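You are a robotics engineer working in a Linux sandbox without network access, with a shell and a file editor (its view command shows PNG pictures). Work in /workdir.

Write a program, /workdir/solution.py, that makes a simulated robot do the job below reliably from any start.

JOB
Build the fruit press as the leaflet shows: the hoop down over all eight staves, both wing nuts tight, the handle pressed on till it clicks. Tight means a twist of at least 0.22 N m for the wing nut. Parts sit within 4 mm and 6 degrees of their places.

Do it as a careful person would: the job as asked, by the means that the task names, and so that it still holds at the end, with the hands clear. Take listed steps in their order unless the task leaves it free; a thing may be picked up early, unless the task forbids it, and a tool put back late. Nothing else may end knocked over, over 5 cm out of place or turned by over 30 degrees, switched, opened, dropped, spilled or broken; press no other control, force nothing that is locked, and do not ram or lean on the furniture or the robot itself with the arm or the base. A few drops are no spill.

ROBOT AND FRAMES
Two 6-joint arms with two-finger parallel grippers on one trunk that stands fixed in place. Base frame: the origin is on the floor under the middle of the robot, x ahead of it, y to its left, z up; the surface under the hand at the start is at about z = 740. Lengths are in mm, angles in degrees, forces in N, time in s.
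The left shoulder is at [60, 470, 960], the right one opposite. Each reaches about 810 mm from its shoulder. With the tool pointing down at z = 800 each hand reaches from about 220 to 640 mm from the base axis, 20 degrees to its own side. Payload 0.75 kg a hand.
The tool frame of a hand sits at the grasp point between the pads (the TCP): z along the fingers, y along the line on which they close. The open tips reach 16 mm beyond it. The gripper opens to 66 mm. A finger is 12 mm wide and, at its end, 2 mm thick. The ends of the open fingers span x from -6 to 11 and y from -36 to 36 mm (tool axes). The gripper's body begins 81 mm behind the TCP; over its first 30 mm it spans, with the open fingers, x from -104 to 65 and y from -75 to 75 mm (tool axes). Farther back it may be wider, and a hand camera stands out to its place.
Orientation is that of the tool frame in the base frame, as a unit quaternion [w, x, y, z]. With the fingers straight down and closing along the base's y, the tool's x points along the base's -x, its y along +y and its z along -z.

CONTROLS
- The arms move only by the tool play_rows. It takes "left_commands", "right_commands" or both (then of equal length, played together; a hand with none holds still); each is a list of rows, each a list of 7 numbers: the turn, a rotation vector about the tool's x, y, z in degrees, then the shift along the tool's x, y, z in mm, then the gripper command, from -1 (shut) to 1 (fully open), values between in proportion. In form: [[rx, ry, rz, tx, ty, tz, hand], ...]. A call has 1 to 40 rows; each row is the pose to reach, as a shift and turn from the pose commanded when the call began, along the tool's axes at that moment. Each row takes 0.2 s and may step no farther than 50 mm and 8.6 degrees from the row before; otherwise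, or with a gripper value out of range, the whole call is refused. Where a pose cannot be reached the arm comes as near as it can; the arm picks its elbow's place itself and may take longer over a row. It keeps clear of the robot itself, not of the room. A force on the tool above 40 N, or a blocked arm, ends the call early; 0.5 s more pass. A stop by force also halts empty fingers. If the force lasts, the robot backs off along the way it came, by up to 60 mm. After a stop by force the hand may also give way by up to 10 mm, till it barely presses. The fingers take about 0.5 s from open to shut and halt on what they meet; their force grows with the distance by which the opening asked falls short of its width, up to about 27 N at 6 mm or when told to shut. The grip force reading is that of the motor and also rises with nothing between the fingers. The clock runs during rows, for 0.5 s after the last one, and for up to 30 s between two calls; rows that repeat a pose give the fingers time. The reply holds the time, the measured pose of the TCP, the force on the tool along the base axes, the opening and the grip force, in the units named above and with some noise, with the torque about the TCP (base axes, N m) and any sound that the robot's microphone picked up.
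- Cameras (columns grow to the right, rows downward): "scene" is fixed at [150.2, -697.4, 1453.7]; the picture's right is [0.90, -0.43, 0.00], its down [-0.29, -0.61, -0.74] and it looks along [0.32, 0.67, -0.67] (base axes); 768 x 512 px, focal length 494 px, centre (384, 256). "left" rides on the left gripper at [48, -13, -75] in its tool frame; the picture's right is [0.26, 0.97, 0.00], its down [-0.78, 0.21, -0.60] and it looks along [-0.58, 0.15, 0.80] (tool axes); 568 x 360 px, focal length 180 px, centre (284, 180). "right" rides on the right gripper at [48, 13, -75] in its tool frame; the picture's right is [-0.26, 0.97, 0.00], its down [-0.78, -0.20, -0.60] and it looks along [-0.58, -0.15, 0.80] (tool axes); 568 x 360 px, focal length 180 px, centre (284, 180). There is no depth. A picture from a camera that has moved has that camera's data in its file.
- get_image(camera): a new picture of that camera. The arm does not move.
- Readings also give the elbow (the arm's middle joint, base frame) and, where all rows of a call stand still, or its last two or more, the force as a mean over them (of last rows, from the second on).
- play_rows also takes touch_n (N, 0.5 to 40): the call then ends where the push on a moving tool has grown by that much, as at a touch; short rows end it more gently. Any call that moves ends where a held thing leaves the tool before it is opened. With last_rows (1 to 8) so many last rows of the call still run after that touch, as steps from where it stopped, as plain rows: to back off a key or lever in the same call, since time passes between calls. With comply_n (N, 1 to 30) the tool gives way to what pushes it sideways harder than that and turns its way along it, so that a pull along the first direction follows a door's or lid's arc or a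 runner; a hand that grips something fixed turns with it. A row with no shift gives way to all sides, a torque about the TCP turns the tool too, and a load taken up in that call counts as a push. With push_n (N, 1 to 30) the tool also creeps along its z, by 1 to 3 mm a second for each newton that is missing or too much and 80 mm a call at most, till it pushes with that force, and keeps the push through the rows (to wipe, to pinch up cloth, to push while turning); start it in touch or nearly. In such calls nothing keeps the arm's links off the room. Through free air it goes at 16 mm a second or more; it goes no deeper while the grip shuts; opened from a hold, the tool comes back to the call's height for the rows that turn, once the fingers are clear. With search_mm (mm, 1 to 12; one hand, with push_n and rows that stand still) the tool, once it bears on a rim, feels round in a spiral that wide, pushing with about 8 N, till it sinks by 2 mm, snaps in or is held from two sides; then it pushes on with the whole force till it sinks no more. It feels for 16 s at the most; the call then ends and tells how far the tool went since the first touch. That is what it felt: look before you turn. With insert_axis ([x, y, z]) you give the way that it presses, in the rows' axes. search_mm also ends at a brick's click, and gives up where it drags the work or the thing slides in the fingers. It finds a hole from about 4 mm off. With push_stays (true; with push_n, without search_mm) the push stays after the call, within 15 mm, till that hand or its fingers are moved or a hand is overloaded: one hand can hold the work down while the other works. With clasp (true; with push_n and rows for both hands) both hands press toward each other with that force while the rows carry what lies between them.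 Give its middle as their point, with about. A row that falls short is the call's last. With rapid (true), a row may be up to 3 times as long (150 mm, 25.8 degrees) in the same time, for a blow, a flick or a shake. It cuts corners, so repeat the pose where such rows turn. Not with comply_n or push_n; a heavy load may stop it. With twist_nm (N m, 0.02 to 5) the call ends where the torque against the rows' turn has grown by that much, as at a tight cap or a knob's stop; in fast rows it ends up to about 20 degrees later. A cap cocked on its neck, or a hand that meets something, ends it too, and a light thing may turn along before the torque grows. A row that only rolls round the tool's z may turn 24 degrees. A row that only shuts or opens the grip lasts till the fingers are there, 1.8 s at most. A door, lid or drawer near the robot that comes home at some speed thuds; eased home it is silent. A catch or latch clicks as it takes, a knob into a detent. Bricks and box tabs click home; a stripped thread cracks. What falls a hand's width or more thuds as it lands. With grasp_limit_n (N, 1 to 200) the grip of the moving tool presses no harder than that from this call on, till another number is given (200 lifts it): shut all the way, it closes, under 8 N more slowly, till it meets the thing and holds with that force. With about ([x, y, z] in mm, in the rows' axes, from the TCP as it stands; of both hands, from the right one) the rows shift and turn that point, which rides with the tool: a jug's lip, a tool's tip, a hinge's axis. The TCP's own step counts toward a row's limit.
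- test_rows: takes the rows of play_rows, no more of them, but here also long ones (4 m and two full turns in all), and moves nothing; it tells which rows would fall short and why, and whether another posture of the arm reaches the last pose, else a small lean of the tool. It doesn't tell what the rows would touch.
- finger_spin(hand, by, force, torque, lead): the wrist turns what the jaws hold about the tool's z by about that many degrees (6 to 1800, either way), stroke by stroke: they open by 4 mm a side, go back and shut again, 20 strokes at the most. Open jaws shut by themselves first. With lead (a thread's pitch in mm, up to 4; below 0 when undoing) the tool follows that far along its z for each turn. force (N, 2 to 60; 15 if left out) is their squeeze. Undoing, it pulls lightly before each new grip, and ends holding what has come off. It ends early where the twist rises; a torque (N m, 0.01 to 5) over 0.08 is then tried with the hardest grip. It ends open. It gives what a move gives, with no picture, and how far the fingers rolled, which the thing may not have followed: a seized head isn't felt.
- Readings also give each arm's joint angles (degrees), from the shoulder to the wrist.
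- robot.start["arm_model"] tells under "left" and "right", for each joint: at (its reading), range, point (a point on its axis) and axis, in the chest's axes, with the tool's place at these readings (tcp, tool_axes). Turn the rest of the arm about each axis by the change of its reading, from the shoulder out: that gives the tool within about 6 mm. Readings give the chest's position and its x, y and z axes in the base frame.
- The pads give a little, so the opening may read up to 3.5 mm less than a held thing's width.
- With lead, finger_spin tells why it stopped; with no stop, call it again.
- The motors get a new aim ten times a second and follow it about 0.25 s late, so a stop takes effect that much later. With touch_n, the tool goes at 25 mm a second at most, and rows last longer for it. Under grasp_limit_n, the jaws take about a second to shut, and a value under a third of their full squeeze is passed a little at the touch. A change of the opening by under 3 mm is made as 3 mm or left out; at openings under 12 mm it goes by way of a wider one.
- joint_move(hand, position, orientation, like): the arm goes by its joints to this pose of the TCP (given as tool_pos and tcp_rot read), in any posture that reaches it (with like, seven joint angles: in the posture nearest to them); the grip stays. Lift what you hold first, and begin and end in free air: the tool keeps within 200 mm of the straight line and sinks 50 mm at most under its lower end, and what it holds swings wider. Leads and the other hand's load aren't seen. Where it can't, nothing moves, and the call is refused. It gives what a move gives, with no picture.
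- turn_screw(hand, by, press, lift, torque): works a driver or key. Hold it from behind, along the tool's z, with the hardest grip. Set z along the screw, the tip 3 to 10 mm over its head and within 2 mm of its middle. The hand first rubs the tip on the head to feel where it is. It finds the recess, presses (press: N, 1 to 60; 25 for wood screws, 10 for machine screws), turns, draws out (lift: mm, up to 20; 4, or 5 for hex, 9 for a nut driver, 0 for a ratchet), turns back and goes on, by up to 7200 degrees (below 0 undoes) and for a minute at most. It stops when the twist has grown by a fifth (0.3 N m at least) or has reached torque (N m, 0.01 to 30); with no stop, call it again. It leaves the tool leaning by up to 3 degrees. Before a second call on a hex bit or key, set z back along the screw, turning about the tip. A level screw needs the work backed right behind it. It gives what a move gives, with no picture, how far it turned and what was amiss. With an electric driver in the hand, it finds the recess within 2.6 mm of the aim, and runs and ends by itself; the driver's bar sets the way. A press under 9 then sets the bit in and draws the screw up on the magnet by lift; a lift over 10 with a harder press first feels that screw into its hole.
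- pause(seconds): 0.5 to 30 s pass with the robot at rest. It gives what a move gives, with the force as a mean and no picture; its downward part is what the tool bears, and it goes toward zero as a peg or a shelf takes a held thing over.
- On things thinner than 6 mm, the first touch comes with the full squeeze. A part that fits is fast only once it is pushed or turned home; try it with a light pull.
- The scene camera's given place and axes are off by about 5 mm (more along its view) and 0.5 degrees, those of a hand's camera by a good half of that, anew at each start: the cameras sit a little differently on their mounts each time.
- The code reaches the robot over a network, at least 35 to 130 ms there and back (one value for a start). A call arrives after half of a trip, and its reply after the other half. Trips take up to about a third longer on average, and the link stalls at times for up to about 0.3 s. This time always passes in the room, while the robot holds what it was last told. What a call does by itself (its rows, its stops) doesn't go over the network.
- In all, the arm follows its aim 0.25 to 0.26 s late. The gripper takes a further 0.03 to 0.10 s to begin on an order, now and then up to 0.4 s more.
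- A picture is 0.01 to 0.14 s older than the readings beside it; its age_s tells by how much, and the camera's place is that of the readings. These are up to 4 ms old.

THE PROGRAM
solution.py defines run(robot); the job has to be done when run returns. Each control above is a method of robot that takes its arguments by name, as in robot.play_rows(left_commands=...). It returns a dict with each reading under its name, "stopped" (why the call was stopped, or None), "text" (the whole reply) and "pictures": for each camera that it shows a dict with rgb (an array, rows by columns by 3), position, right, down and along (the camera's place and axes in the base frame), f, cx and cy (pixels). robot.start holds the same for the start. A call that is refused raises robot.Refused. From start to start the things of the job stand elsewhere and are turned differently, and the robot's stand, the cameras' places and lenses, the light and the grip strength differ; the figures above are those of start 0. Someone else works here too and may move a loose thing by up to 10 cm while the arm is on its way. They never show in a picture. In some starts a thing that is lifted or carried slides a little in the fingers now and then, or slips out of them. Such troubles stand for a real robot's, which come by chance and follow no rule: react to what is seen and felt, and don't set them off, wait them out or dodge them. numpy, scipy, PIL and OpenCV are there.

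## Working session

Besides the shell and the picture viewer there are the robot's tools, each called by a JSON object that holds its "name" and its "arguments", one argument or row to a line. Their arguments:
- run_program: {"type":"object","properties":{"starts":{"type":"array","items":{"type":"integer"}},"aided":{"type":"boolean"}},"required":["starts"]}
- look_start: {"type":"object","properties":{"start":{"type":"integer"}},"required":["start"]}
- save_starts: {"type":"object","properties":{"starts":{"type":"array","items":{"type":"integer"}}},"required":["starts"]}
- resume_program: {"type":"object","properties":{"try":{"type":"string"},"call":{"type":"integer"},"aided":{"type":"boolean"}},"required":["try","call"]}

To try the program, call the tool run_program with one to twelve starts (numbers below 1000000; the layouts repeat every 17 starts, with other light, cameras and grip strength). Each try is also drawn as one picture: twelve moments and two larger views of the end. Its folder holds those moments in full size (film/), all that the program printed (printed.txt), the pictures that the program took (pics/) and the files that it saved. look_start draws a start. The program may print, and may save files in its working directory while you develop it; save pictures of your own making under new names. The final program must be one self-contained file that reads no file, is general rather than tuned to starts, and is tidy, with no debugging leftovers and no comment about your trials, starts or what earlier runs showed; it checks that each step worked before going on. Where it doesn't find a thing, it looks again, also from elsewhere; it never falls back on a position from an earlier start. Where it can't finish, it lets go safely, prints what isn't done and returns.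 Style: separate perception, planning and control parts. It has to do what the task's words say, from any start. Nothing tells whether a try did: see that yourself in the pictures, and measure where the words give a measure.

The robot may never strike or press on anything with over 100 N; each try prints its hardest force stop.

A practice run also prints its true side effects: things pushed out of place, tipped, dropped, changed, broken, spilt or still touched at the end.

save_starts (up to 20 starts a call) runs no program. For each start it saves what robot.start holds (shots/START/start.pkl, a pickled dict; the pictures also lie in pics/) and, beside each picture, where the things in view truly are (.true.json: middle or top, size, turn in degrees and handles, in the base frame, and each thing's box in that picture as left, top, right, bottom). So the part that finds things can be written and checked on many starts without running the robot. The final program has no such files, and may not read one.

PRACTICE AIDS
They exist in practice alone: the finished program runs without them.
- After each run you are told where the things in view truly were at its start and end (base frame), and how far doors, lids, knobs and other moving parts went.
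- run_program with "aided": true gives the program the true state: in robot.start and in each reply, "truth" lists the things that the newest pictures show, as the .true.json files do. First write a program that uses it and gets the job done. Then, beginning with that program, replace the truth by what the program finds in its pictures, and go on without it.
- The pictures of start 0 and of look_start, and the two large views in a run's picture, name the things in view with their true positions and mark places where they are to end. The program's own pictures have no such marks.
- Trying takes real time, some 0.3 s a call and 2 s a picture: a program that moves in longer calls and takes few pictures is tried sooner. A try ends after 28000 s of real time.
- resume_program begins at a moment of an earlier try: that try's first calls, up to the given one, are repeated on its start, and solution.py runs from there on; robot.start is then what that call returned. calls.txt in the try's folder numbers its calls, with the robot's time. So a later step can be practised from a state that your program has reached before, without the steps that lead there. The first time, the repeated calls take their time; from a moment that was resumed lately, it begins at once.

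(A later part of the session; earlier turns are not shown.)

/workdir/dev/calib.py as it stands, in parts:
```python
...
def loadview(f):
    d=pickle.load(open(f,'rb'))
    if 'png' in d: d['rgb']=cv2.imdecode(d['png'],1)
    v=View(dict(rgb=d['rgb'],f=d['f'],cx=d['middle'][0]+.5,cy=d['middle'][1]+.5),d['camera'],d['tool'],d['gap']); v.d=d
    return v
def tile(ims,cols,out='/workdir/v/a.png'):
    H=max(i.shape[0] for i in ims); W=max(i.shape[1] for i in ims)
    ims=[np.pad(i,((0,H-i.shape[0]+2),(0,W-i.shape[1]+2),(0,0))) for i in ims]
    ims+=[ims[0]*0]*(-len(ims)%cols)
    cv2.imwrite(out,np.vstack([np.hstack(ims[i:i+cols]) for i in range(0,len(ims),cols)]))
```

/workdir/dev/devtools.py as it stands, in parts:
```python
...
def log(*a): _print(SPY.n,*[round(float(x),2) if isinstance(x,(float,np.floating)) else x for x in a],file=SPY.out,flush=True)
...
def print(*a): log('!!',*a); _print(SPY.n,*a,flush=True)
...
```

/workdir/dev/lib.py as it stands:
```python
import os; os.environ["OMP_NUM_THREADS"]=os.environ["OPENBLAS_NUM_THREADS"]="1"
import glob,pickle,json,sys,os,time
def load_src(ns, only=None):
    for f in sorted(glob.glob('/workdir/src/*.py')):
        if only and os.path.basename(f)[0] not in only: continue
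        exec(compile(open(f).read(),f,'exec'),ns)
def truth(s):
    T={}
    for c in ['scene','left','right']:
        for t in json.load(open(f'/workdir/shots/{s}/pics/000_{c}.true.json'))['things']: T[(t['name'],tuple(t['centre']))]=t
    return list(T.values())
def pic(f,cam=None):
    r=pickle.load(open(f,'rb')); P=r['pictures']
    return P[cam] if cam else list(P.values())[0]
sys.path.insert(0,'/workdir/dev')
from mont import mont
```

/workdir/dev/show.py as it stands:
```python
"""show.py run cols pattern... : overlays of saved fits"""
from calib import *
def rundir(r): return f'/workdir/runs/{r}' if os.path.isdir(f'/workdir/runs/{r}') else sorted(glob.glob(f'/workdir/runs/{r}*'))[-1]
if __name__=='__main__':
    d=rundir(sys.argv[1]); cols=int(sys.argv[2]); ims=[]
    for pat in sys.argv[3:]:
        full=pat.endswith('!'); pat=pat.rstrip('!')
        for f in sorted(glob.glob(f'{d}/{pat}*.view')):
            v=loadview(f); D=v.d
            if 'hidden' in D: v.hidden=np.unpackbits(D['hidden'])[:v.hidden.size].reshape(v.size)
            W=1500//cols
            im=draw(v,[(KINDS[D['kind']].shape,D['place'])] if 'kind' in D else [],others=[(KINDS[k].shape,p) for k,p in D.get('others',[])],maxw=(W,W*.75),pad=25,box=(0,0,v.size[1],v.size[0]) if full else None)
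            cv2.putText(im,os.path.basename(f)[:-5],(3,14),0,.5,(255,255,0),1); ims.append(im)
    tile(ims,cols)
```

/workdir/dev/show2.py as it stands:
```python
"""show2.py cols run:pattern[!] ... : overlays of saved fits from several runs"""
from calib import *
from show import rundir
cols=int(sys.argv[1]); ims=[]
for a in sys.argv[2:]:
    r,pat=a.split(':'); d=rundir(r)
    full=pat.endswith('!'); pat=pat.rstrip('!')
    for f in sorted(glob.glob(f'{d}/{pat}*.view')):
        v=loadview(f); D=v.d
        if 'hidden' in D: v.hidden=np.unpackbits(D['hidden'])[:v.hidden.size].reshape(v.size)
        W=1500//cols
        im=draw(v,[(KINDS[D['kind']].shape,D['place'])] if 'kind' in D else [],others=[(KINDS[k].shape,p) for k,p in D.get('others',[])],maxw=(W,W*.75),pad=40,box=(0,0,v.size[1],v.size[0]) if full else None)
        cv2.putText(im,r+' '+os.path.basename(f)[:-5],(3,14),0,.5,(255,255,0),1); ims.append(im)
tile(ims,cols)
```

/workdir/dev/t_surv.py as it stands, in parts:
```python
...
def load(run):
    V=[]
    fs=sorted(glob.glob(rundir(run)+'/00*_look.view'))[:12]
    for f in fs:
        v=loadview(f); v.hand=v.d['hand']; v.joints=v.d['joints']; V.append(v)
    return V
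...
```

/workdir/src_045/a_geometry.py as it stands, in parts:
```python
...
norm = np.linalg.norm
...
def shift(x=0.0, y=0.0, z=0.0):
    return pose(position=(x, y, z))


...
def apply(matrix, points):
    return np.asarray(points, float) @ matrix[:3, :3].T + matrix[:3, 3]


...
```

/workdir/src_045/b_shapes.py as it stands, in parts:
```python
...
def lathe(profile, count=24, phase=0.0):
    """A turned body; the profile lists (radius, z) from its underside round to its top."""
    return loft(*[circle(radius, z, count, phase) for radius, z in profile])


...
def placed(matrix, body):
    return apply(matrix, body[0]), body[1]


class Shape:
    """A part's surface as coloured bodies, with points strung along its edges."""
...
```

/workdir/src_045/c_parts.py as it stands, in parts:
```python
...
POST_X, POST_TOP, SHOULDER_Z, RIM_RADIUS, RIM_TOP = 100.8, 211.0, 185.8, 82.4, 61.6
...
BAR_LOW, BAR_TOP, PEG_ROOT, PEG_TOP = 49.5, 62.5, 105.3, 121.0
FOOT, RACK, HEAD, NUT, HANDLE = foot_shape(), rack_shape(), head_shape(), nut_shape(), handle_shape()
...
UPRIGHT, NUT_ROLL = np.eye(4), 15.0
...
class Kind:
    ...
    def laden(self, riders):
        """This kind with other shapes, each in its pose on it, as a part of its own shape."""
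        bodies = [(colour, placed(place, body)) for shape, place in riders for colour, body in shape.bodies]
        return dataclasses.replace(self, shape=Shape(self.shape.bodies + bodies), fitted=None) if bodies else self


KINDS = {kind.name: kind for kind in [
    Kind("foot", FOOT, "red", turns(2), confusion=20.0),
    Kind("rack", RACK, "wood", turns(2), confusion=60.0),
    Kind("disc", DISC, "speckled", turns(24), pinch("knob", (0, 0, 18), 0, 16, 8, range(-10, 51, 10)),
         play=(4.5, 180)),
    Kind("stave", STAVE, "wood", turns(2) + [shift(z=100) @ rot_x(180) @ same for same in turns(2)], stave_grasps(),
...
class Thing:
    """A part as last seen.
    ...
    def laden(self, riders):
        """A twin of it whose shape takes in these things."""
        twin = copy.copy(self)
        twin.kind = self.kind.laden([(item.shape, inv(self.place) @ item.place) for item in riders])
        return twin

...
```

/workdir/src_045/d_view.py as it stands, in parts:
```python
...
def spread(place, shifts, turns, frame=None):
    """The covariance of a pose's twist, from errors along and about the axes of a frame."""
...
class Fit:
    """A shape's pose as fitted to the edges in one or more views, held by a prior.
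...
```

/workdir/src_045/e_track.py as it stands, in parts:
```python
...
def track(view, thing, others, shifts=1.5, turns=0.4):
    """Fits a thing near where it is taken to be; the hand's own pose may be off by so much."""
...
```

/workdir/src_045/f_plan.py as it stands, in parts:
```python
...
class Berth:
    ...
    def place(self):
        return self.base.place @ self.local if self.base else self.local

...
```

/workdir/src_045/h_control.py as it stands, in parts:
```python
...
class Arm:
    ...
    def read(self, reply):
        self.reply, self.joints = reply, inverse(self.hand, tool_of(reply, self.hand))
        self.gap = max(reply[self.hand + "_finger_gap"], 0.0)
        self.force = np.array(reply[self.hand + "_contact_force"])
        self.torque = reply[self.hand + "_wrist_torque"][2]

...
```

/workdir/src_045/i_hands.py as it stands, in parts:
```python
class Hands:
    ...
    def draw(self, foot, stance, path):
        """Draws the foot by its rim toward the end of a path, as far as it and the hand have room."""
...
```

View /workdir/v/a.png

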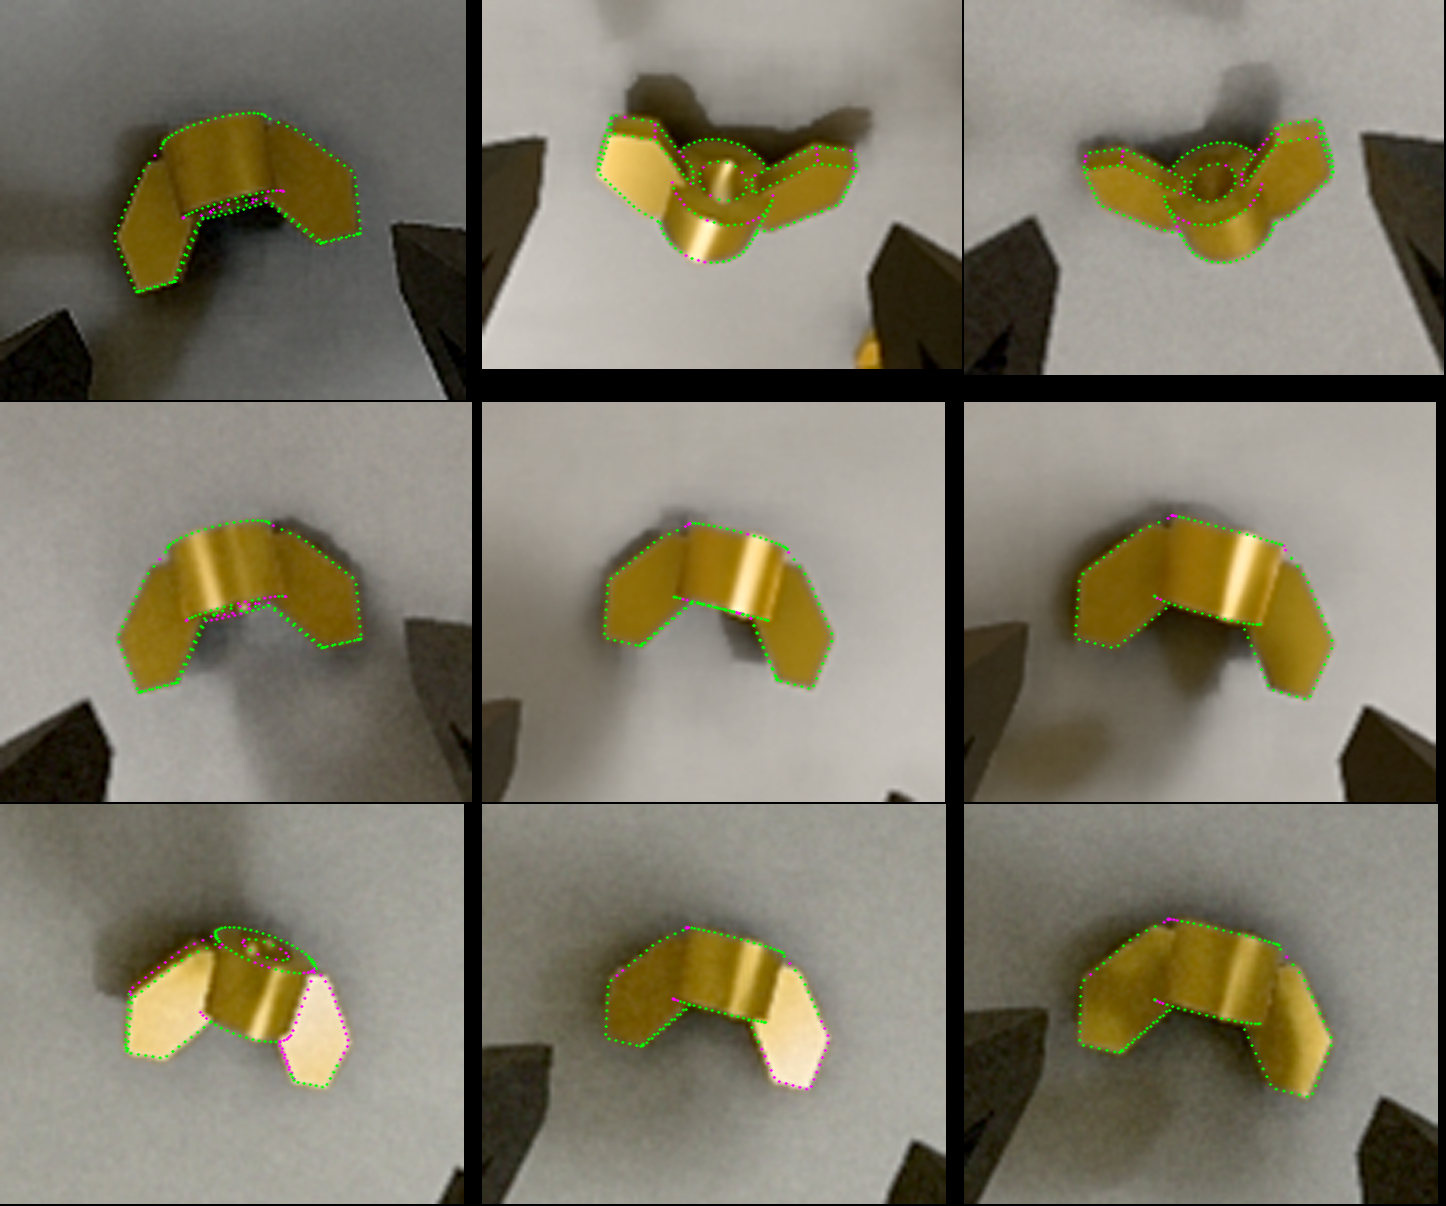

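```bash
cd /workdir/runs && n=$(grep -n "== LEAVE head" 045_start71/log.txt | head -3); echo "$n"; awk '/STEP fit_nuts/{f=1} f' 045_start71/log.txt | grep -v -E "roll|grip 66|grip 23" | awk '/LEAVE head/{c++} c>=1' | cut -c1-200 | head -48; cd ../dev; cat > t_strokes.py <<'E'
import re,glob,collections
C=collections.Counter()
for f in sorted(glob.glob('/workdir/runs/04[1-9]_start*/log.txt')+glob.glob('/workdir/runs/05*_start*/log.txt')):
    n=0
    for l in open(f):
        if 'grip 23' in l: n+=1
        elif n and ('checkpoint' in l or '!!' in l): C[n]+=1; n=0
print(sorted(C.items()))
E
python3 t_strokes.py
```

```text
795:740 == LEAVE head cost 0.0 open 65 [ 365.5 -119.3  946.7]
740 == LEAVE head cost 0.0 open 65 [ 365.5 -119.3  946.7]
741 held nut 0.7 114 slack 1 lips moved [ 1.1 -1.1 -0.2] [ 0.1 -0.7  0.3] at [ 438.7 -451.1  782.6] [([433.0, -450.0, 781.0], -122.0, 0)]
743 held nut 0.69 113 slack 1 lips moved [-0.  -0.1  0.2] [-0.   0.  -0.2] at [ 418.7 -278.8  986.5] [([409.0, -278.0, 985.0], 35.0, 1)]
745 track head 0.58 133 moved [2.9 1.2 0.6] [-0.1  0.3 -0. ]
745 held nut 0.71 112 slack 0.12 lips moved [ 0.   0.  -0.2] [-0. -0. -0.] at [ 363.6 -120.5  986.6] [([354.0, -121.0, 986.0], 56.0, 1)]
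746   step to [ 368.4 -118.1  961.5] miss [-1.5  2.1  2.5] F [-0.3  0.2  0.7] gap 40.6
747   step to [ 368.4 -118.1  961.5] miss [-1.3 -0.4 -1.3] F [-1.8 -2.8 -0.4] gap 40.6
748 track head 0.63 119 moved [ 0.  -0.9 -0.1] [-0.2  0.3 -0.1]
748 held nut 0.71 112 slack 0.12 lips moved [ 0.2  0.  -0.1] [-0.   0.2 -0. ] at [ 367.9 -120.8  971.3] [([358.0, -121.0, 971.0], 56.0, 1)]
749   step to [ 368.3 -119.   956.7] miss [ 1.2 -0.   1.1] F [0.1 1.3 2.1] gap 40.6
750   step to [ 368.3 -119.   956.7] miss [ 1.3  0.  -0.1] F [-0.6 -1.1  0.3] gap 40.6
751   step to [ 368.3 -119.   956.7] miss [ 0.7 -0.1 -1.4] F [ 2.8  2.7 -0.9] gap 40.6
752   step to [ 368.3 -119.   953.3] miss [0.4 0.1 1.7] F [4.7 4.3 0.4] gap 40.6
753   step to [ 368.3 -119.   950. ] miss [0.6 0.1 1.6] F [4.8 4.6 1.1] gap 40.6
754   step to [ 368.3 -119.   946.7] miss [0.6 0.1 5. ] F [-0.1 -0.2  8.3] gap 40.6
755   step to [ 368.3 -119.   946.7] miss [ 2.2 -0.5  4.1] F [ 1.2 -1.3  9.3] gap 40.6
756 track head 0.62 101 moved [ 0.4 -0.1  0.1] [ 0.1 -0.2 -0.5]
756 held nut 0.7 110 slack 0.12 lips moved [-1.1  0.4 -1.9] [-0.6 -8.3 -0.4] at [ 371.6 -122.5  963.7] [([361.0, -122.0, 961.0], 56.0, 9)]
756 == NOT IN nut [[ 2.4 -2.5  5.2]]
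758   step to [ 369.4 -119.1  960.5] miss [0.6 0.3 0. ] F [ 0.   0.4 -3.2] gap 40.6
759   step to [ 369.4 -119.1  970.5] miss [ 0.2 -0.4 -1.3] F [ 0.7 -0.1 -3. ] gap 40.6
760   step to [ 369.4 -119.1  977.6] miss [-0.7 -1.1 -0.9] F [ 0.5  0.1 -3.4] gap 40.6
761 held nut 0.69 112 slack 1 lips moved [-0.4 -0.2 -0.2] [ 1.  -1.9  0.5] at [ 370.9 -123.4  988.2] [([361.0, -124.0, 986.0], 56.0, 9)]
763 held nut 0.73 112 slack 1 lips moved [-0.9 -0.3  2.3] [-0.5  0.3  0.2] at [ 328.8 -229.6  988.2] [([319.0, -230.0, 988.0], 49.0, 1)]
765 track head 0.62 86 moved [-0.3  1.7 -0.7] [0.1 0.1 0.4]
765 held nut 0.7 113 slack 0.12 lips moved [ 0.   0.  -0.1] [-0.   0.1 -0.1] at [ 367.9 -120.8  987.3] [([358.0, -122.0, 987.0], 55.0, 1)]
766   step to [ 368.4 -117.4  960.7] miss [0.1 0.7 1.7] F [0.8 1.2 1.2] gap 40.6
767 track head 0.57 82 moved [-1.1 -1.3 -0.5] [-0.1  0.   0.1]
767 held nut 0.72 113 slack 0.12 lips moved [0.1 0.  0. ] [-0.   0.3  0. ] at [ 369.  -119.3  973.6] [([359.0, -120.0, 973.0], 56.0, 0)]
768   step to [ 367.4 -118.7  955.4] miss [-1.5  1.3 -0.7] F [0.8 1.4 1.2] gap 40.6
769   step to [ 367.4 -118.7  955.4] miss [ 0.2 -1.6 -0.8] F [ 0.9  3.4 -1.7] gap 40.6
770   step to [ 367.4 -118.7  955.4] miss [ 0.1 -1.7 -0.2] F [ 2.9  3.7 -1.6] gap 40.6
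771   step to [ 367.4 -118.7  955.4] miss [-0.1 -1.9  0. ] F [ 0.6  1.9 -2.1] gap 40.6
772   step to [ 367.4 -118.7  952. ] miss [2.2 1.3 2.5] F [0.5 0.6 1.3] gap 40.6
773   step to [ 367.4 -118.7  948.7] miss [2.1 1.2 2.6] F [1.5 0.7 7.1] gap 40.6
774   step to [ 367.4 -118.7  945.4] miss [ 3.6 -0.2  4.3] F [ 1.9 -1.1  7. ] gap 40.6
775   step to [ 367.4 -118.7  945.4] miss [ 4.8 -1.1  2.8] F [4.  0.6 8.7] gap 40.6
776 track head 0.62 75 moved [ 0.7 -0.4  0.7] [-0.1 -0.  -0.3]
776 held nut 0.6 107 slack 0.12 lips moved [-1.2 -0.1 -2.6] [  1.3 -11.   -1.3] at [ 373.2 -122.4  961.9] [([363.0, -122.0, 960.0], 56.0, 19)]
776 == NOT IN nut [[ 4.1 -1.9  3.9]]
778   step to [ 371.  -118.6  958.3] miss [-0.5 -0.3 -1.1] F [ 1.2  0.6 -3.4] gap 40.4
779   step to [ 371.  -118.6  968.3] miss [-0.9 -0.8 -1.5] F [ 0.3  0.6 -3. ] gap 40.4
780   step to [ 371.  -118.6  977.2] miss [-0.2  0.5 -0.5] F [-0.3  0.1 -2.7] gap 40.4
781 held nut 0.64 96 slack 1 lips moved [-1.  -0.1 -0.9] [ 0.6 -6.  -0.1] at [ 372.7 -121.8  988.4] [([362.0, -122.0, 986.0], 56.0, 20)]
783 held nut 0.7 105 slack 1 lips moved [-0.8 -0.   0.1] [ 0.1 -1.6  1.9] at [ 423.2 -142.9  989.1] [([413.0, -143.0, 987.0], 47.0, 5)]
785 track head 0.65 85 moved [-0.6  0.1 -0.8] [ 0.  -0.1  0.3]
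785 held nut 0.63 105 slack 0.12 lips moved [ 0.1 -0.   0. ] [ 0.  -0.3 -0.1] at [ 368.  -118.3  991.3] [([358.0, -119.0, 989.0], 55.0, 4)]
786   step to [ 368.3 -117.8  960.3] miss [0.6 1.1 0.6] F [0.5 0.7 1.3] gap 40.4
[(1, 65), (12, 25), (13, 50), (24, 4)]
```

```bash
cd /workdir/runs && grep -c "NOT IN" 04[2-5]_start*/log.txt | grep -v ":0" | tr '\n' ' '; echo; grep -h "NOT IN" 04[2-5]_start*/log.txt | awk '{print $5}' | sort | uniq -c; grep "NOT IN nut" 04[2-5]_start*/log.txt | cut -c1-80; awk '$1>=786 && $1<=812' 045_start71/log.txt | grep -v -E "roll|grip 66|grip 23" | cut -c1-190 | head -40; cd ../dev; python3 show2.py 3 045_start71:0745_head 045_start71:0748_head 045_start71:0767_head 045_start71:0756_held 045_start71:0776_held 045_start71:079*held
```

```text
042_start37/log.txt:2 042_start39/log.txt:7 042_start41/log.txt:1 042_start46/log.txt:2 042_start47/log.txt:3 042_start49/log.txt:24 042_start50/log.txt:2 043_start51/log.txt:3 043_start52/log.txt:1 043_start58/log.txt:1 043_start60/log.txt:1 043_start64/log.txt:2 045_start68/log.txt:1 045_start69/log.txt:1 045_start70/log.txt:1 045_start71/log.txt:4 045_start72/log.txt:4 045_start73/log.txt:4 045_start74/log.txt:3 045_start78/log.txt:1 
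      2 disc
      3 handle
      3 head
      4 hoop
     31 nut
     25 stave
042_start37/log.txt:833 == NOT IN nut [[-2.6 -0.4  5.7]]
042_start39/log.txt:1039 == NOT IN nut [[1.1 0.9 3.8]]
042_start39/log.txt:1056 == NOT IN nut [[1.2 0.9 4.2]]
042_start39/log.txt:1075 == NOT IN nut [[1.3 0.8 4. ]]
042_start39/log.txt:1092 == NOT IN nut [[1.1 0.8 3.9]]
042_start39/log.txt:1111 == NOT IN nut [[1.4 0.9 3.6]]
042_start39/log.txt:1129 == NOT IN nut [[1.1 0.9 4.1]]
042_start39/log.txt:1177 == NOT IN nut [[3.2 0.2 6.5]]
042_start46/log.txt:880 == NOT IN nut [[0.9 0.8 3.4]]
042_start47/log.txt:911 == NOT IN nut [[0.9 0.2 3.4]]
042_start47/log.txt:928 == NOT IN nut [[1.  0.1 3.2]]
042_start47/log.txt:944 == NOT IN nut [[-0.8 -1.7  7.2]]
042_start50/log.txt:742 == NOT IN nut [[0.5 2.8 5.6]]
043_start51/log.txt:652 == NOT IN nut [[ 2.9 -1.9  5.1]]
043_start51/log.txt:670 == NOT IN nut [[ 2.4 -0.9  5.5]]
043_start51/log.txt:691 == NOT IN nut [[1.8 0.5 3.5]]
043_start58/log.txt:931 == NOT IN nut [[1.4 0.2 4.4]]
043_start64/log.txt:712 == NOT IN nut [[ 1.8 -3.   4.7]]
045_start68/log.txt:708 == NOT IN nut [[-0.1  1.3  4.6]]
045_start71/log.txt:756 == NOT IN nut [[ 2.4 -2.5  5.2]]
045_start71/log.txt:776 == NOT IN nut [[ 4.1 -1.9  3.9]]
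045_start72/log.txt:775 == NOT IN nut [[1.5 2.1 6.5]]
045_start72/log.txt:792 == NOT IN nut [[1.1 2.1 6.5]]
045_start72/log.txt:812 == NOT IN nut [[1.  3.5 6.4]]
045_start72/log.txt:830 == NOT IN nut [[0.8 2.6 6.5]]
045_start73/log.txt:1038 == NOT IN nut [[2.8 0.2 5.5]]
045_start73/log.txt:1057 == NOT IN nut [[2.  0.1 6.6]]
045_start73/log.txt:1073 == NOT IN nut [[1.8 1.8 6.4]]
045_start74/log.txt:863 == NOT IN nut [[-0.6 -0.9  5.8]]
045_start74/log.txt:879 == NOT IN nut [[-1.2 -0.9  5.8]]
045_start74/log.txt:897 == NOT IN nut [[-0.1 -1.1  5.9]]
786   step to [ 368.3 -117.8  960.3] miss [0.6 1.1 0.6] F [0.5 0.7 1.3] gap 40.4
787 track head 0.64 85 moved [-0.2  0.4 -0. ] [ 0.  -0.1  0. ]
787 held nut 0.66 105 slack 0.12 lips moved [-0.  -0.  -0.1] [ 0.  -0.2 -0.1] at [ 369.2 -119.   971.9] [([360.0, -120.0, 969.0], 55.0, 3)]
788   step to [ 368.1 -117.4  955.2] miss [ 0.8 -0.6  0.2] F [ 1.3 -0.5  2. ] gap 40.4
789   step to [ 368.1 -117.4  955.2] miss [ 0.7 -0.5 -0.6] F [-4.2 -4.5 -1.2] gap 40.4
790   step to [ 368.1 -117.4  951.9] miss [0.9 0.1 0.9] F [1.2 4.2 6.1] gap 40.6
791   step to [ 368.1 -117.4  948.6] miss [ 2.2 -1.1  3.2] F [2.9 3.5 6.9] gap 40.6
792   step to [ 368.1 -117.4  945.2] miss [ 2.9 -1.3  5.5] F [ 2.5 -0.6  6.8] gap 40.6
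793   step to [ 368.1 -117.4  945.2] miss [0.5 0.1 1.2] F [ 1.7 -1.3  5.2] gap 40.6
794 track head 0.63 84 moved [-0.  -0.3  0.6] [0.2 0.  0. ]
794 held nut 0.46 104 slack 0.12 lips moved [ 0.3 -0.1  0.1] [ 0.1  0.1 -0.1] at [ 369.5 -119.6  958. ] [([359.0, -120.0, 956.0], 55.0, 25)]
796   grip 65 64.6
797   step to [ 360.3 -111.1  972.3] miss [-1.5 -0.4 -0.7] F [-0.6  1.  -2.6] gap 64.6
798   step to [ 347.8 -101.2 1001.2] miss [-0.2 -0.2 -0.3] F [-0.1 -0.3 -2.1] gap 64.6
799 track head 0.52 195 moved [0.5 0.5 1. ] [-0.  -0.1  0. ]
799 track nut 0.46 99 moved [ 2.6 -0.7 -2.5] [ 0.3 -1.3  0.2]
799 == LEFT nut [ 367.9 -118.5  958.6] 55 [([359.0, -120.0, 956.0], 55.0, 25)] foot [([334.0, -19.0, 845.0], -85.0, 0)]
800 checkpoint
803 spun 0.47 [ 370.  -120.6  947.8] 54.29 [([359.0, -120.0, 956.0], 55.0, 25)]
803 spun 0.47 [ 370.1 -120.8  948.4] 54.22 [([359.0, -120.0, 956.0], 55.0, 25)]
805   step to [ 368.4 -123.3  954.9] miss [0.1 1.9 0.6] F [-0.2  1.3  1.8] gap 64.6
811 spun 0.62 [ 367.8 -120.3  944.9] 118.45 [([357.0, -118.0, 950.0], -62.0, 0)]
812   step to [ 369.6 -122.7  951.4] miss [-0.4  0.  -0.8] F [4.4 5.1 0.3] gap 65.6
```

View /workdir/v/a.png

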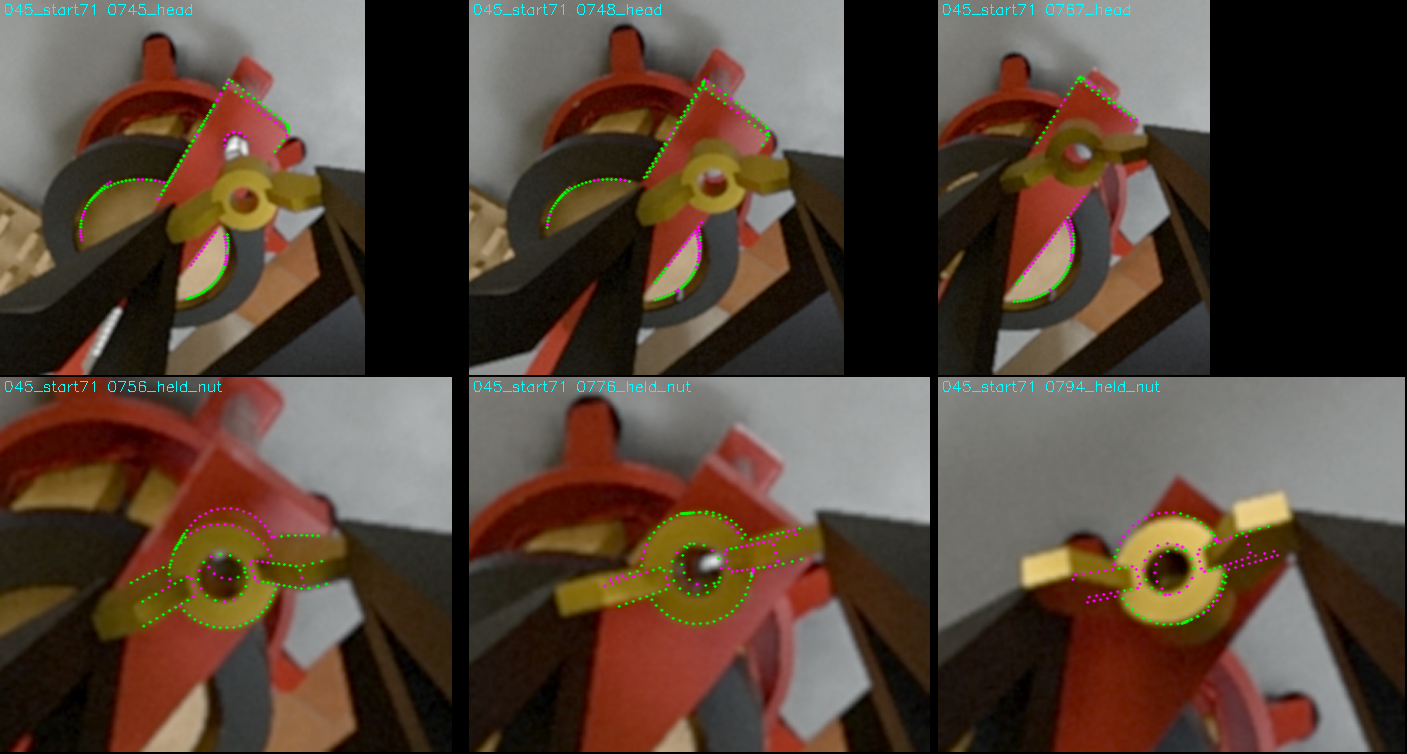

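```bash
cd /workdir && cat src/d_view.py; sed -n 55,100p src/b_shapes.py
```

```text
# =============================================================================
# Perception: pictures, and the fitting of shapes to them
# =============================================================================


def ramp(value, low, high):
    return np.clip((value - low) / (high - low), 0, 1)


def camera_of(picture):
    axes = np.c_[picture["right"], picture["down"], picture["along"]]
    return pose(Rotation.from_matrix(axes).as_matrix(), picture["position"])


def sample(image, pixels):
    pixels = pixels.astype(np.float32)
    return cv2.remap(image, pixels[..., 0], pixels[..., 1], cv2.INTER_LINEAR, borderMode=cv2.BORDER_REPLICATE)


class View:
    """One picture with its camera, its gradients and a map of each colour."""

    def __init__(self, picture, camera=None, tool=None, gap=None):
        self.camera = camera_of(picture) if camera is None else camera
        self.tool, self.gap = tool, gap
        self.f = picture["f"]
        self.middle = np.array([picture["cx"], picture["cy"]]) - 0.5
        self.rgb = np.asarray(picture["rgb"], np.float32)
        self.size = self.rgb.shape[:2]
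        smooth = cv2.GaussianBlur(self.rgb, (0, 0), 0.6)
        level = 45 + 0.5 * cv2.GaussianBlur(self.rgb.max(2), (0, 0), 2.0)[..., None]
        self.slopes = [cv2.Scharr(smooth, -1, dx, 1 - dx, scale=1 / 32) / level for dx in (1, 0)]
        self.hidden = np.zeros(self.size, np.uint8)
        if tool is not None:
            self.hide(fingers_at(tool, gap), 3)
        self.cues = self._colour_maps(smooth)

    def _colour_maps(self, smooth):
        rows, columns = np.mgrid[0:self.size[0]:4, 0:self.size[1]:4]
        spots = self.on_plane(np.stack([columns, rows], -1), TABLE_Z)
        colours = smooth[rows, columns]
        plain = (self.hidden[rows, columns] == 0) & (np.ptp(colours, axis=-1) < 0.4 * colours.max(-1))
        table = plain & (np.abs(spots[..., 0] - 460) < 200) & (np.abs(spots[..., 1]) < 560)
        chosen = colours[table if table.sum() > 200 else self.hidden[rows, columns] == 0]
        chosen = chosen[chosen.sum(1) >= np.percentile(chosen.sum(1), 35)]
        self.balanced = smooth / np.maximum(np.median(chosen, axis=0), 1)
        r, g, b = cv2.split(self.balanced.astype(np.float32))
        redness, yellowness = (r - g) / (r + g + 0.08), (g - b) / (g + b + 0.08)
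        pits = 1 - g / (cv2.morphologyEx(g, cv2.MORPH_CLOSE, np.ones((7, 7), np.uint8)) + 1e-3)
        yellow = ramp(yellowness, 0.09, 0.16) * ramp(redness, 0.30, 0.22) * ramp(r, 0.15, 0.25)
        return {"red": ramp(redness, 0.16, 0.28),
                "wood": yellow * ramp(redness, 0.01, 0.05),
                "brass": yellow * ramp(yellowness, 0.16, 0.30),
                "black": ramp(np.maximum(r, g), 0.62, 0.38) * ramp(redness, 0.3, 0.2),
                "speckled": ramp(cv2.blur(np.minimum(pits, 0.12), (5, 5)), 0.01, 0.06)}

    def project(self, points):
        local = apply(inv(self.camera), points)
        return self.middle + self.f * local[..., :2] / np.maximum(local[..., 2:], 1.0)

    def rays(self, pixels):
        local = (np.asarray(pixels, float) - self.middle) / self.f
        return np.concatenate([local, np.ones_like(local[..., :1])], -1) @ self.camera[:3, :3].T

    def on_plane(self, pixels, z):
        rays = self.rays(pixels)
        return self.camera[:3, 3] + rays * (z - self.camera[2, 3]) / np.minimum(rays[..., 2:], -1e-3)

    def shows(self, pixels, margin=2):
        x, y = np.round(pixels).astype(int).T
        inside = (x >= margin) & (y >= margin) & (x < self.size[1] - margin) & (y < self.size[0] - margin)
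        inside[inside] = self.hidden[y[inside], x[inside]] == 0
        return inside

    def mask(self, shape, place, colour=None):
        """The pixels that a shape, or its bodies of one colour, would cover."""
        local = apply(inv(self.camera) @ place, shape.vertices)
        pixels = np.clip(self.project(apply(place, shape.vertices)), -2e4, 2e4)
        corners = local[shape.triangles]
        facing = (np.cross(corners[:, 1] - corners[:, 0], corners[:, 2] - corners[:, 0]) * corners[:, 0]).sum(1) < 0
        facing &= corners[..., 2].min(1) > 2
        if colour in shape.colours:
            facing &= shape.triangle_tint == shape.colours.index(colour)
        image = np.zeros(self.size, np.uint8)
        for triangle in np.round(pixels[shape.triangles[facing]] * 16).astype(np.int32):
            cv2.fillConvexPoly(image, triangle, 1, shift=4)
        return image

    def covered(self, things, margin):
        masks = [self.mask(shape, place) for shape, place in things] + [np.zeros(self.size, np.uint8)]
        return cv2.dilate(np.bitwise_or.reduce(masks), np.ones((2 * margin + 1,) * 2, np.uint8))

    def hide(self, things, margin):
        """Leaves what lies behind these things out of all later fits."""
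        self.hidden |= self.covered(things, margin)


def blocked(points, corners):
    """Which points lie behind any of the triangles; all in the camera's frame."""
    normals = np.cross(corners[:, 1] - corners[:, 0], corners[:, 2] - corners[:, 0])
    offsets = (normals * corners[:, 0]).sum(1)
    corners, normals, offsets = corners[offsets < 0], normals[offsets < 0], offsets[offsets < 0]
    rays = unit(points).astype(np.float32)
    within = np.ones((len(points), len(corners)), bool)
    for k in range(3):
        within &= rays @ np.cross(corners[:, k], corners[:, (k + 1) % 3]).astype(np.float32).T < 0
    ray, face = np.nonzero(within)
    reach = offsets[face] / np.minimum((rays[ray] * normals[face]).sum(1), -1e-9)
    result = np.zeros(len(points), bool)
    result[ray[reach < norm(points[ray], axis=1) - 0.8]] = True
    return result


class Outline:
    """The edge points of a shape that a view should show, and the edges found near them."""

    def __init__(self, view, shape, place, reach, others=()):
        self.view = view
        local = inv(view.camera) @ place
        points = apply(local, shape.points)
        facing = np.einsum("nkj,nj->nk", shape.normals @ local[:3, :3].T, unit(points))
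        limb = (facing[:, 0] < 0) != (facing[:, 1] < 0)
        pixels = view.project(apply(place, shape.points))
        index = np.flatnonzero((limb | shape.sharp & (facing.min(1) < 0)) & (points[:, 2] > 15) & view.shows(pixels))
        corners = np.vstack([apply(inv(view.camera) @ at, body.vertices)[body.triangles]
                             for body, at in [(shape, place), *others]])
        self.index = index = index[~blocked(points[index], corners)]
        self.points, self.pixels = shape.points[index], pixels[index]
        self.count = len(index)
        if not self.count:
            return
        steps = view.project(apply(place, self.points + 0.1 * shape.steps[index])) - self.pixels
        self.weight = np.minimum(norm(steps, axis=1) * 10 / 3.0, 1.0)
        self.across = unit(steps[:, ::-1] * (1, -1))
        offsets = np.arange(-reach - 2, reach + 3)
        line = self.pixels[:, None] + offsets[:, None] * self.across[:, None]
        self._find_edges(line, offsets)
        self._weigh_by_colour(line, shape, place, others)

    def _find_edges(self, line, offsets):
        slope_x, slope_y = (sample(slope, line) for slope in self.view.slopes)
        nx, ny = self.across[:, 0, None, None], self.across[:, 1, None, None]
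        strength = norm(slope_x * nx + slope_y * ny, axis=2)
        straight = strength - 0.7 * norm(slope_y * nx - slope_x * ny, axis=2)
        before, here, after = strength[:, 1:-3], strength[:, 2:-2], strength[:, 3:-1]
        peak = (here > before) & (here >= after) & (sample(self.view.hidden, line[:, 2:-2]) == 0)
        self.offsets = offsets[2:-2] + 0.5 * (after - before) / np.maximum(2 * here - before - after, 1e-6) * peak
        self.merit = peak * (0.7 * ramp(straight[:, 2:-2], 0.012, 0.05) + 0.3 * ramp(straight[:, 2:-2], 0.05, 0.2))

    def _weigh_by_colour(self, line, shape, place, others):
        """An edge counts for less where the colours beside it are not the expected ones."""
        self.border = np.zeros(self.count, bool)
        for tint, colour in enumerate(shape.colours):
            mine = shape.tint[self.index] == tint
            if colour not in self.view.cues or not mine.any():
                continue
            mask = self.view.mask(shape, place, colour)
            for body, at in others:
                if colour in body.colours:
                    mask |= self.view.mask(body, at, colour)
            cue = sample(self.view.cues[colour], line[mine])
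            sides = [sample(mask, (self.pixels[mine] + s * self.across[mine])[:, None]) for s in (-2.0, 2.0)]
            for covered, seen in zip(sides, (cue[:, :-4], cue[:, 4:])):
                self.merit[mine] *= np.where(covered > 0, 0.15 + 0.85 * seen, 1 - 0.7 * seen)
            self.border[mine] = (sides[0] != sides[1])[:, 0]

    def moved(self, place):
        return ((self.view.project(apply(place, self.points)) - self.pixels) * self.across).sum(1)

    def match(self, place, blur):
        """Each point's distance to the edges near it, and how much that counts."""
        gaps = self.offsets - self.moved(place)[:, None]
        shares = self.merit * np.exp(-0.5 * (gaps / blur) ** 2)
        total = shares.sum(1)
        return (shares * gaps).sum(1) / (total + 1e-9), total / (total + 0.15) * self.weight

    def jacobian(self, place):
        local = inv(self.view.camera) @ place
        points = apply(local, self.points)
        depth = np.maximum(points[:, 2:], 1.0)
        pull = np.c_[self.across, -(self.across * points[:, :2]).sum(1, keepdims=True) / depth] * self.view.f / depth
        pull = pull @ local[:3, :3]
        return np.c_[pull, np.radians(np.cross(self.points, pull))]


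def spread(place, shifts, turns, frame=None):
    """The covariance of a pose's twist, from errors along and about the axes of a frame."""
    frame = pose(position=place[:3, 3]) if frame is None else frame
    local = inv(place) @ frame
    lever = np.radians(np.cross(local[:3, :3].T, -local[:3, 3]).T)
    mapping = np.block([[local[:3, :3], lever], [np.zeros((3, 3)), local[:3, :3]]])
    mapping = mapping * np.r_[np.broadcast_to(shifts, 3), np.broadcast_to(turns, 3)]
    return mapping @ mapping.T + 1e-6 * np.eye(6)


class Fit:
    """A shape's pose as fitted to the edges in one or more views, held by a prior.

    seen is how much of its outline should show, and support the share of that which does;
    it counts for less where the edges that run in some one direction are missing.
    """

    def __init__(self, views, shape, prior, covariance, others=(), start=None, blurs=(3.0, 1.6, 0.8)):
        self.place = prior if start is None else start
        self.support, self.seen = 0.0, 0.0
        stiffness = inv(covariance)
        for blur in blurs:
            outlines = [Outline(view, shape, self.place, int(2.5 * blur) + 1, others) for view in views]
            outlines = [outline for outline in outlines if outline.count > 3]
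            if not outlines:
                return
            for share in (1.0, 1.0, 0.9, 0.8, 0.7, 0.7):
                normal, pull = stiffness.copy(), -stiffness @ twist(inv(prior) @ self.place)
                for outline in outlines:
                    gaps, weights = outline.match(self.place, blur * share)
                    weights = weights / max(blur, 1.0) ** 2 * np.where(outline.border, 1.0, min(1.0, 1 / blur))
                    jacobian = outline.jacobian(self.place)
                    normal += jacobian.T @ (jacobian * weights[:, None])
                    pull += jacobian.T @ (gaps * weights)
                self.place = self.place @ untwist(np.linalg.solve(normal, pull))
        self.seen = sum(outline.weight.sum() for outline in outlines)
        matched = np.concatenate([outline.match(self.place, 0.7)[1] for outline in outlines])
        across = np.vstack([outline.across for outline in outlines])
        found, wanted = (across.T @ (across * weights[:, None])
                         for weights in (matched, np.concatenate([outline.weight for outline in outlines])))
        weakest = np.linalg.eigvals(inv(wanted + 2 * np.eye(2)) @ found).real.min()
        self.support = min(matched.sum() / self.seen, 1.5 * weakest)

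    def shows(self, least):
        return self.seen > 25 and self.support > least


def slide_match(view, shape, place, reach, colour):
    """Slides a shape's patch of one colour over the picture; gives the best pose and its score."""
    mask = view.mask(shape, place, colour)
    if mask.sum() < 12:
        return place, -1.0
    width = int(np.clip(0.2 * np.sqrt(mask.sum()), 2, 7))
    template = mask * 2.0 - cv2.dilate(mask, np.ones((2 * width + 1,) * 2, np.uint8))
    x, y, w, h = cv2.boundingRect((template != 0).astype(np.uint8))
    evidence = np.pad((2 * view.cues[colour] - 1) * (view.hidden == 0), reach).astype(np.float32)
    patch = template[y:y + h, x:x + w].astype(np.float32)
    scores = cv2.matchTemplate(evidence[y:y + h + 2 * reach, x:x + w + 2 * reach], patch, cv2.TM_CCORR)
    steps = np.arange(-reach, reach + 1) / reach
    scores = scores / np.abs(patch).sum() - 0.03 * (steps[:, None] ** 2 + steps ** 2)
    row, column = np.unravel_index(scores.argmax(), scores.shape)
    pixel = np.array([columns.mean(), rows.mean()])
    old, new = unit(view.rays(np.array([pixel, pixel + (column - reach, row - reach)])))
    distance = norm(apply(place, shape.centre) - view.camera[:3, 3])
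    return shift(*(new - old) * distance) @ place, scores.max()
                normal = unit(np.cross(corners, np.roll(corners, -1, 0)).sum(0))
                face = [start + i for i in face]
                tint = self.colours.index(colour)
                triangles += [(face[0], face[k], face[k + 1], tint) for k in range(1, len(face) - 1)]
                for a, b in zip(face, face[1:] + face[:1]):
                    sides.setdefault((min(a, b), max(a, b), tint), []).append(normal)
            start += len(vertices)
        self.triangles, self.triangle_tint = np.array(triangles)[:, :3], np.array(triangles)[:, 3]
        ends = np.array(list(sides))
        normals = np.array([pair[:2] for pair in sides.values()])
        spans = self.vertices[ends[:, 1]] - self.vertices[ends[:, 0]]
        counts = np.round(norm(spans, axis=1) / spacing + 0.2).astype(int)
        edge = np.repeat(np.arange(len(ends)), counts)
        self.share = np.concatenate([(np.arange(n) + 0.5) / max(n, 1) for n in counts])
        self.ends = ends[edge, :2]
        self.points = self.vertices[ends[edge, 0]] + spans[edge] * self.share[:, None]
        self.steps = spans[edge] / counts[edge, None]
        self.normals, self.tint = normals[edge], ends[edge, 2]
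        self.sharp = (self.normals[:, 0] * self.normals[:, 1]).sum(1) < np.cos(np.radians(35))
        self.centre = (self.vertices.min(0) + self.vertices.max(0)) / 2
        self.radius = norm(self.vertices - self.centre, axis=1).max()

    def cloud(self):
        """Points all over the surface, about 4 mm apart."""
        corners = self.vertices[self.triangles]
        areas = norm(np.cross(corners[:, 1] - corners[:, 0], corners[:, 2] - corners[:, 0]), axis=1) / 2
        corners = np.repeat(corners, np.round(areas / 8).astype(int), axis=0)
        shares = np.random.default_rng(0).dirichlet((1, 1, 1), len(corners))
        points = np.vstack([self.vertices, self.points, np.einsum("nk,nkj->nj", shares, corners)])
        return points[np.unique(np.floor(points / 4), axis=0, return_index=True)[1]]

    def boxes(self):
        return [box(*np.c_[self.vertices[hull].min(0), self.vertices[hull].max(0)].ravel()) for hull in self.hulls]


class Solid:
    """Six-sided convex blocks, each with a margin round it, for measuring clearances."""

    def __init__(self, blocks):
        self.corners = np.vstack([vertices for (vertices, _), _ in blocks])
        self.margins = np.repeat([margin for _, margin in blocks], 8)
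        planes = []
        for (vertices, faces), margin in blocks:
            for face in faces:
```

```bash
cd /workdir/dev && cat > t_post.py <<'E'
from calib import *
import sys,re,dataclasses,pickle
def stud(r=4,ch=1): return Shape([("steel",placed(shift(x),lathe([(r,BAR_TOP),(r,74.7-ch),(r-ch,74.7)],16))) for x in (POST_X,-POST_X)],1.5)
def data():
    out=[]
    for d in sorted(glob.glob('/workdir/runs/04[35]_start*')):
        L=open(d+'/log.txt').read().split('\n')
        heads=sorted(glob.glob(d+'/*_head.view'),key=lambda f:int(os.path.basename(f).split('_')[0]))
        spun=sorted((int(os.path.basename(f).split('_')[0]),f) for f in glob.glob(d+'/*_spun.view'))
        for f in heads:
            n=os.path.basename(f).split('_')[0]
            if 'held' in f or not os.path.exists(f'{d}/{n}_held_nut.view'): continue
            N=pickle.load(open(f'{d}/{n}_held_nut.view','rb')); c=apply(N['place'],NUT.centre)
            T=min([t for t in N['truth'] if 'nut' in t['name']],key=lambda t:norm(t['centre']-c),default=None)
            later=[pickle.load(open(g,'rb'))['truth'] for k,g in spun if k>int(n)][1:9]
            P=[t['centre'] for L_ in later for t in L_ if 'nut' in t['name'] and norm(t['centre'][:2]-c[:2])<25 and t['tilt']<3]
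            if T is None or not P: continue
            out.append((d,int(n),f,c,np.array(T['centre']),T['tilt'],np.mean(P,0),N['tool']))
    return out
if __name__=='__main__':
    D=data(); print(len(D))
    V={'plain':KINDS['head'],'studs':KINDS['head'].laden([(stud(),UPRIGHT)])}
    res={k:[] for k in V}; last={}
    for d,n,f,c,tc,tilt,post,tool in D:
        v=loadview(f); Q=v.d; v.hidden=np.unpackbits(Q['hidden'])[:v.hidden.size].reshape(v.size)
        others=[(KINDS[k].shape,p) for k,p in Q['others']]
        for name,kind in V.items():
            prior=last[name][2] if name in last and last[name][0]==d and n-last[name][1]<14 else Q['prior']
            t=Thing(kind,prior,Q['rest'],Q['doubt']); fit=track(v,t,others); last[name]=(d,n,fit.place)
            p=min(apply(fit.place,[(POST_X,0,70),(-POST_X,0,70)]),key=lambda p:norm(p-c))
            e=((c-p)-(tc-post))*(1,1,0)
            res[name].append((d[-10:],n,tc[2],tilt,fit.support,*(e@tool[:3,:3])[:2],*(e@fit.place[:3,:3])[:2]))
    pickle.dump(res,open('/tmp/post.pkl','wb'))
    for name,R in res.items():
        A=np.array([r[2:] for r in R])
        for lo,hi in ((978,999),(966,978)):
            S=A[(A[:,0]>=lo)&(A[:,0]<hi)&(A[:,1]<3)]
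            print(name,lo,len(S),'support',S[:,2].mean().round(2),'mean',S[:,3:].mean(0).round(2),'sd',S[:,3:].std(0).round(2),'>1.5:',(norm(S[:,3:5],axis=1)>1.5).sum(),'>2:',(norm(S[:,3:5],axis=1)>2).sum())
E
time python3 t_post.py
```

```text
183
plain 978 58 support 0.64 mean [ 0.06  0.18  0.15 -0.75] sd [1.05 0.88 0.92 0.72] >1.5: 21 >2: 5
plain 966 59 support 0.65 mean [ 0.11  0.01  0.08 -0.58] sd [1.09 1.03 1.2  0.72] >1.5: 19 >2: 11
studs 978 58 support 0.64 mean [ 0.06  0.18  0.17 -0.75] sd [1.04 0.88 0.91 0.7 ] >1.5: 22 >2: 5
studs 966 59 support 0.64 mean [ 0.1   0.01  0.08 -0.57] sd [1.09 1.03 1.2  0.72] >1.5: 19 >2: 11
real	0m21.318s
user	0m20.567s
sys	0m0.268s
```

```bash
cd /workdir/dev && cat > t_post2.py <<'E'
from t_post import *
D=[x for x in data() if x[4][2]>=966 and x[5]<3]
ims=[]; R={}
for d,n,f,c,tc,tilt,post,tool in D:
    v=loadview(f); Q=v.d; v.hidden=np.unpackbits(Q['hidden'])[:v.hidden.size].reshape(v.size)
    v.cues['grey']=1-v.cues['red']
    hp=Q['place']; x=min((POST_X,-POST_X),key=lambda x:norm(apply(hp,(x,0,70))-c)); prior=hp@shift(x)
    for name,col,r in (('steel','steel',4),('grey','grey',4),('grey3.7','grey',3.7)):
        S=Shape([(col,lathe([(r,BAR_TOP),(r,73.7),(r-1,74.7)],16))],1.0)
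        fit=Fit([v],S,prior,spread(prior,(1.5,1.5,0.5),0.01),(),None,(2.0,1.4,0.9))
        e0=((c-apply(prior,(0,0,70)))-(tc-post))*(1,1,0); e=((c-apply(fit.place,(0,0,70)))-(tc-post))*(1,1,0)
        R.setdefault(name,[]).append((tc[2],fit.support,fit.seen,*(e0@tool[:3,:3])[:2],*(e@tool[:3,:3])[:2],*e0[:2],*e[:2]))
        if name=='grey' and tc[2]>978 and len(ims)<24: ims.append(draw(v,[(S,fit.place)],maxw=(180,180),pad=12))
tile(ims,8)
for name,A in R.items():
    A=np.array(A)
    for lo,hi in ((978,999),(966,978)):
        S=A[(A[:,0]>=lo)&(A[:,0]<hi)]
        print(name,lo,len(S),'support',S[:,1].mean().round(2),'seen',S[:,2].mean().round(1),'mean',S[:,3:].mean(0).round(2),'sd',S[:,3:].std(0).round(2),'>1.5:',(norm(S[:,3:5],axis=1)>1.5).sum(),(norm(S[:,5:7],axis=1)>1.5).sum())
E
time python3 t_post2.py
```

```text
steel 978 58 support 0.59 seen 13.0 mean [ 0.06  0.18 -0.09  0.31 -0.66 -0.28 -0.38 -0.21] sd [1.05 0.88 0.93 0.72 0.78 0.91 0.78 0.83] >1.5: 21 14
steel 966 59 support 0.19 seen 2.1 mean [ 0.11  0.01 -0.09  0.07 -0.51 -0.16 -0.4  -0.07] sd [1.09 1.03 1.03 0.96 0.78 1.18 0.79 1.1 ] >1.5: 19 17
grey 978 58 support 0.6 seen 12.4 mean [ 0.06  0.18  0.07  0.2  -0.66 -0.28 -0.31 -0.13] sd [1.05 0.88 0.74 0.59 0.78 0.91 0.7  0.59] >1.5: 21 7
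grey 966 59 support 0.18 seen 2.0 mean [ 0.11  0.01 -0.04  0.06 -0.51 -0.16 -0.38 -0.05] sd [1.09 1.03 1.03 0.95 0.78 1.18 0.77 1.11] >1.5: 19 16
grey3.7 978 58 support 0.58 seen 11.8 mean [ 0.06  0.18 -0.1   0.17 -0.66 -0.28 -0.31 -0.06] sd [1.05 0.88 0.74 0.61 0.78 0.91 0.68 0.64] >1.5: 21 6
grey3.7 966 59 support 0.16 seen 1.7 mean [ 0.11  0.01 -0.08  0.02 -0.51 -0.16 -0.39 -0.01] sd [1.09 1.03 1.04 0.95 0.78 1.18 0.75 1.13] >1.5: 19 16
real	0m4.459s
user	0m4.290s
sys	0m0.148s
```

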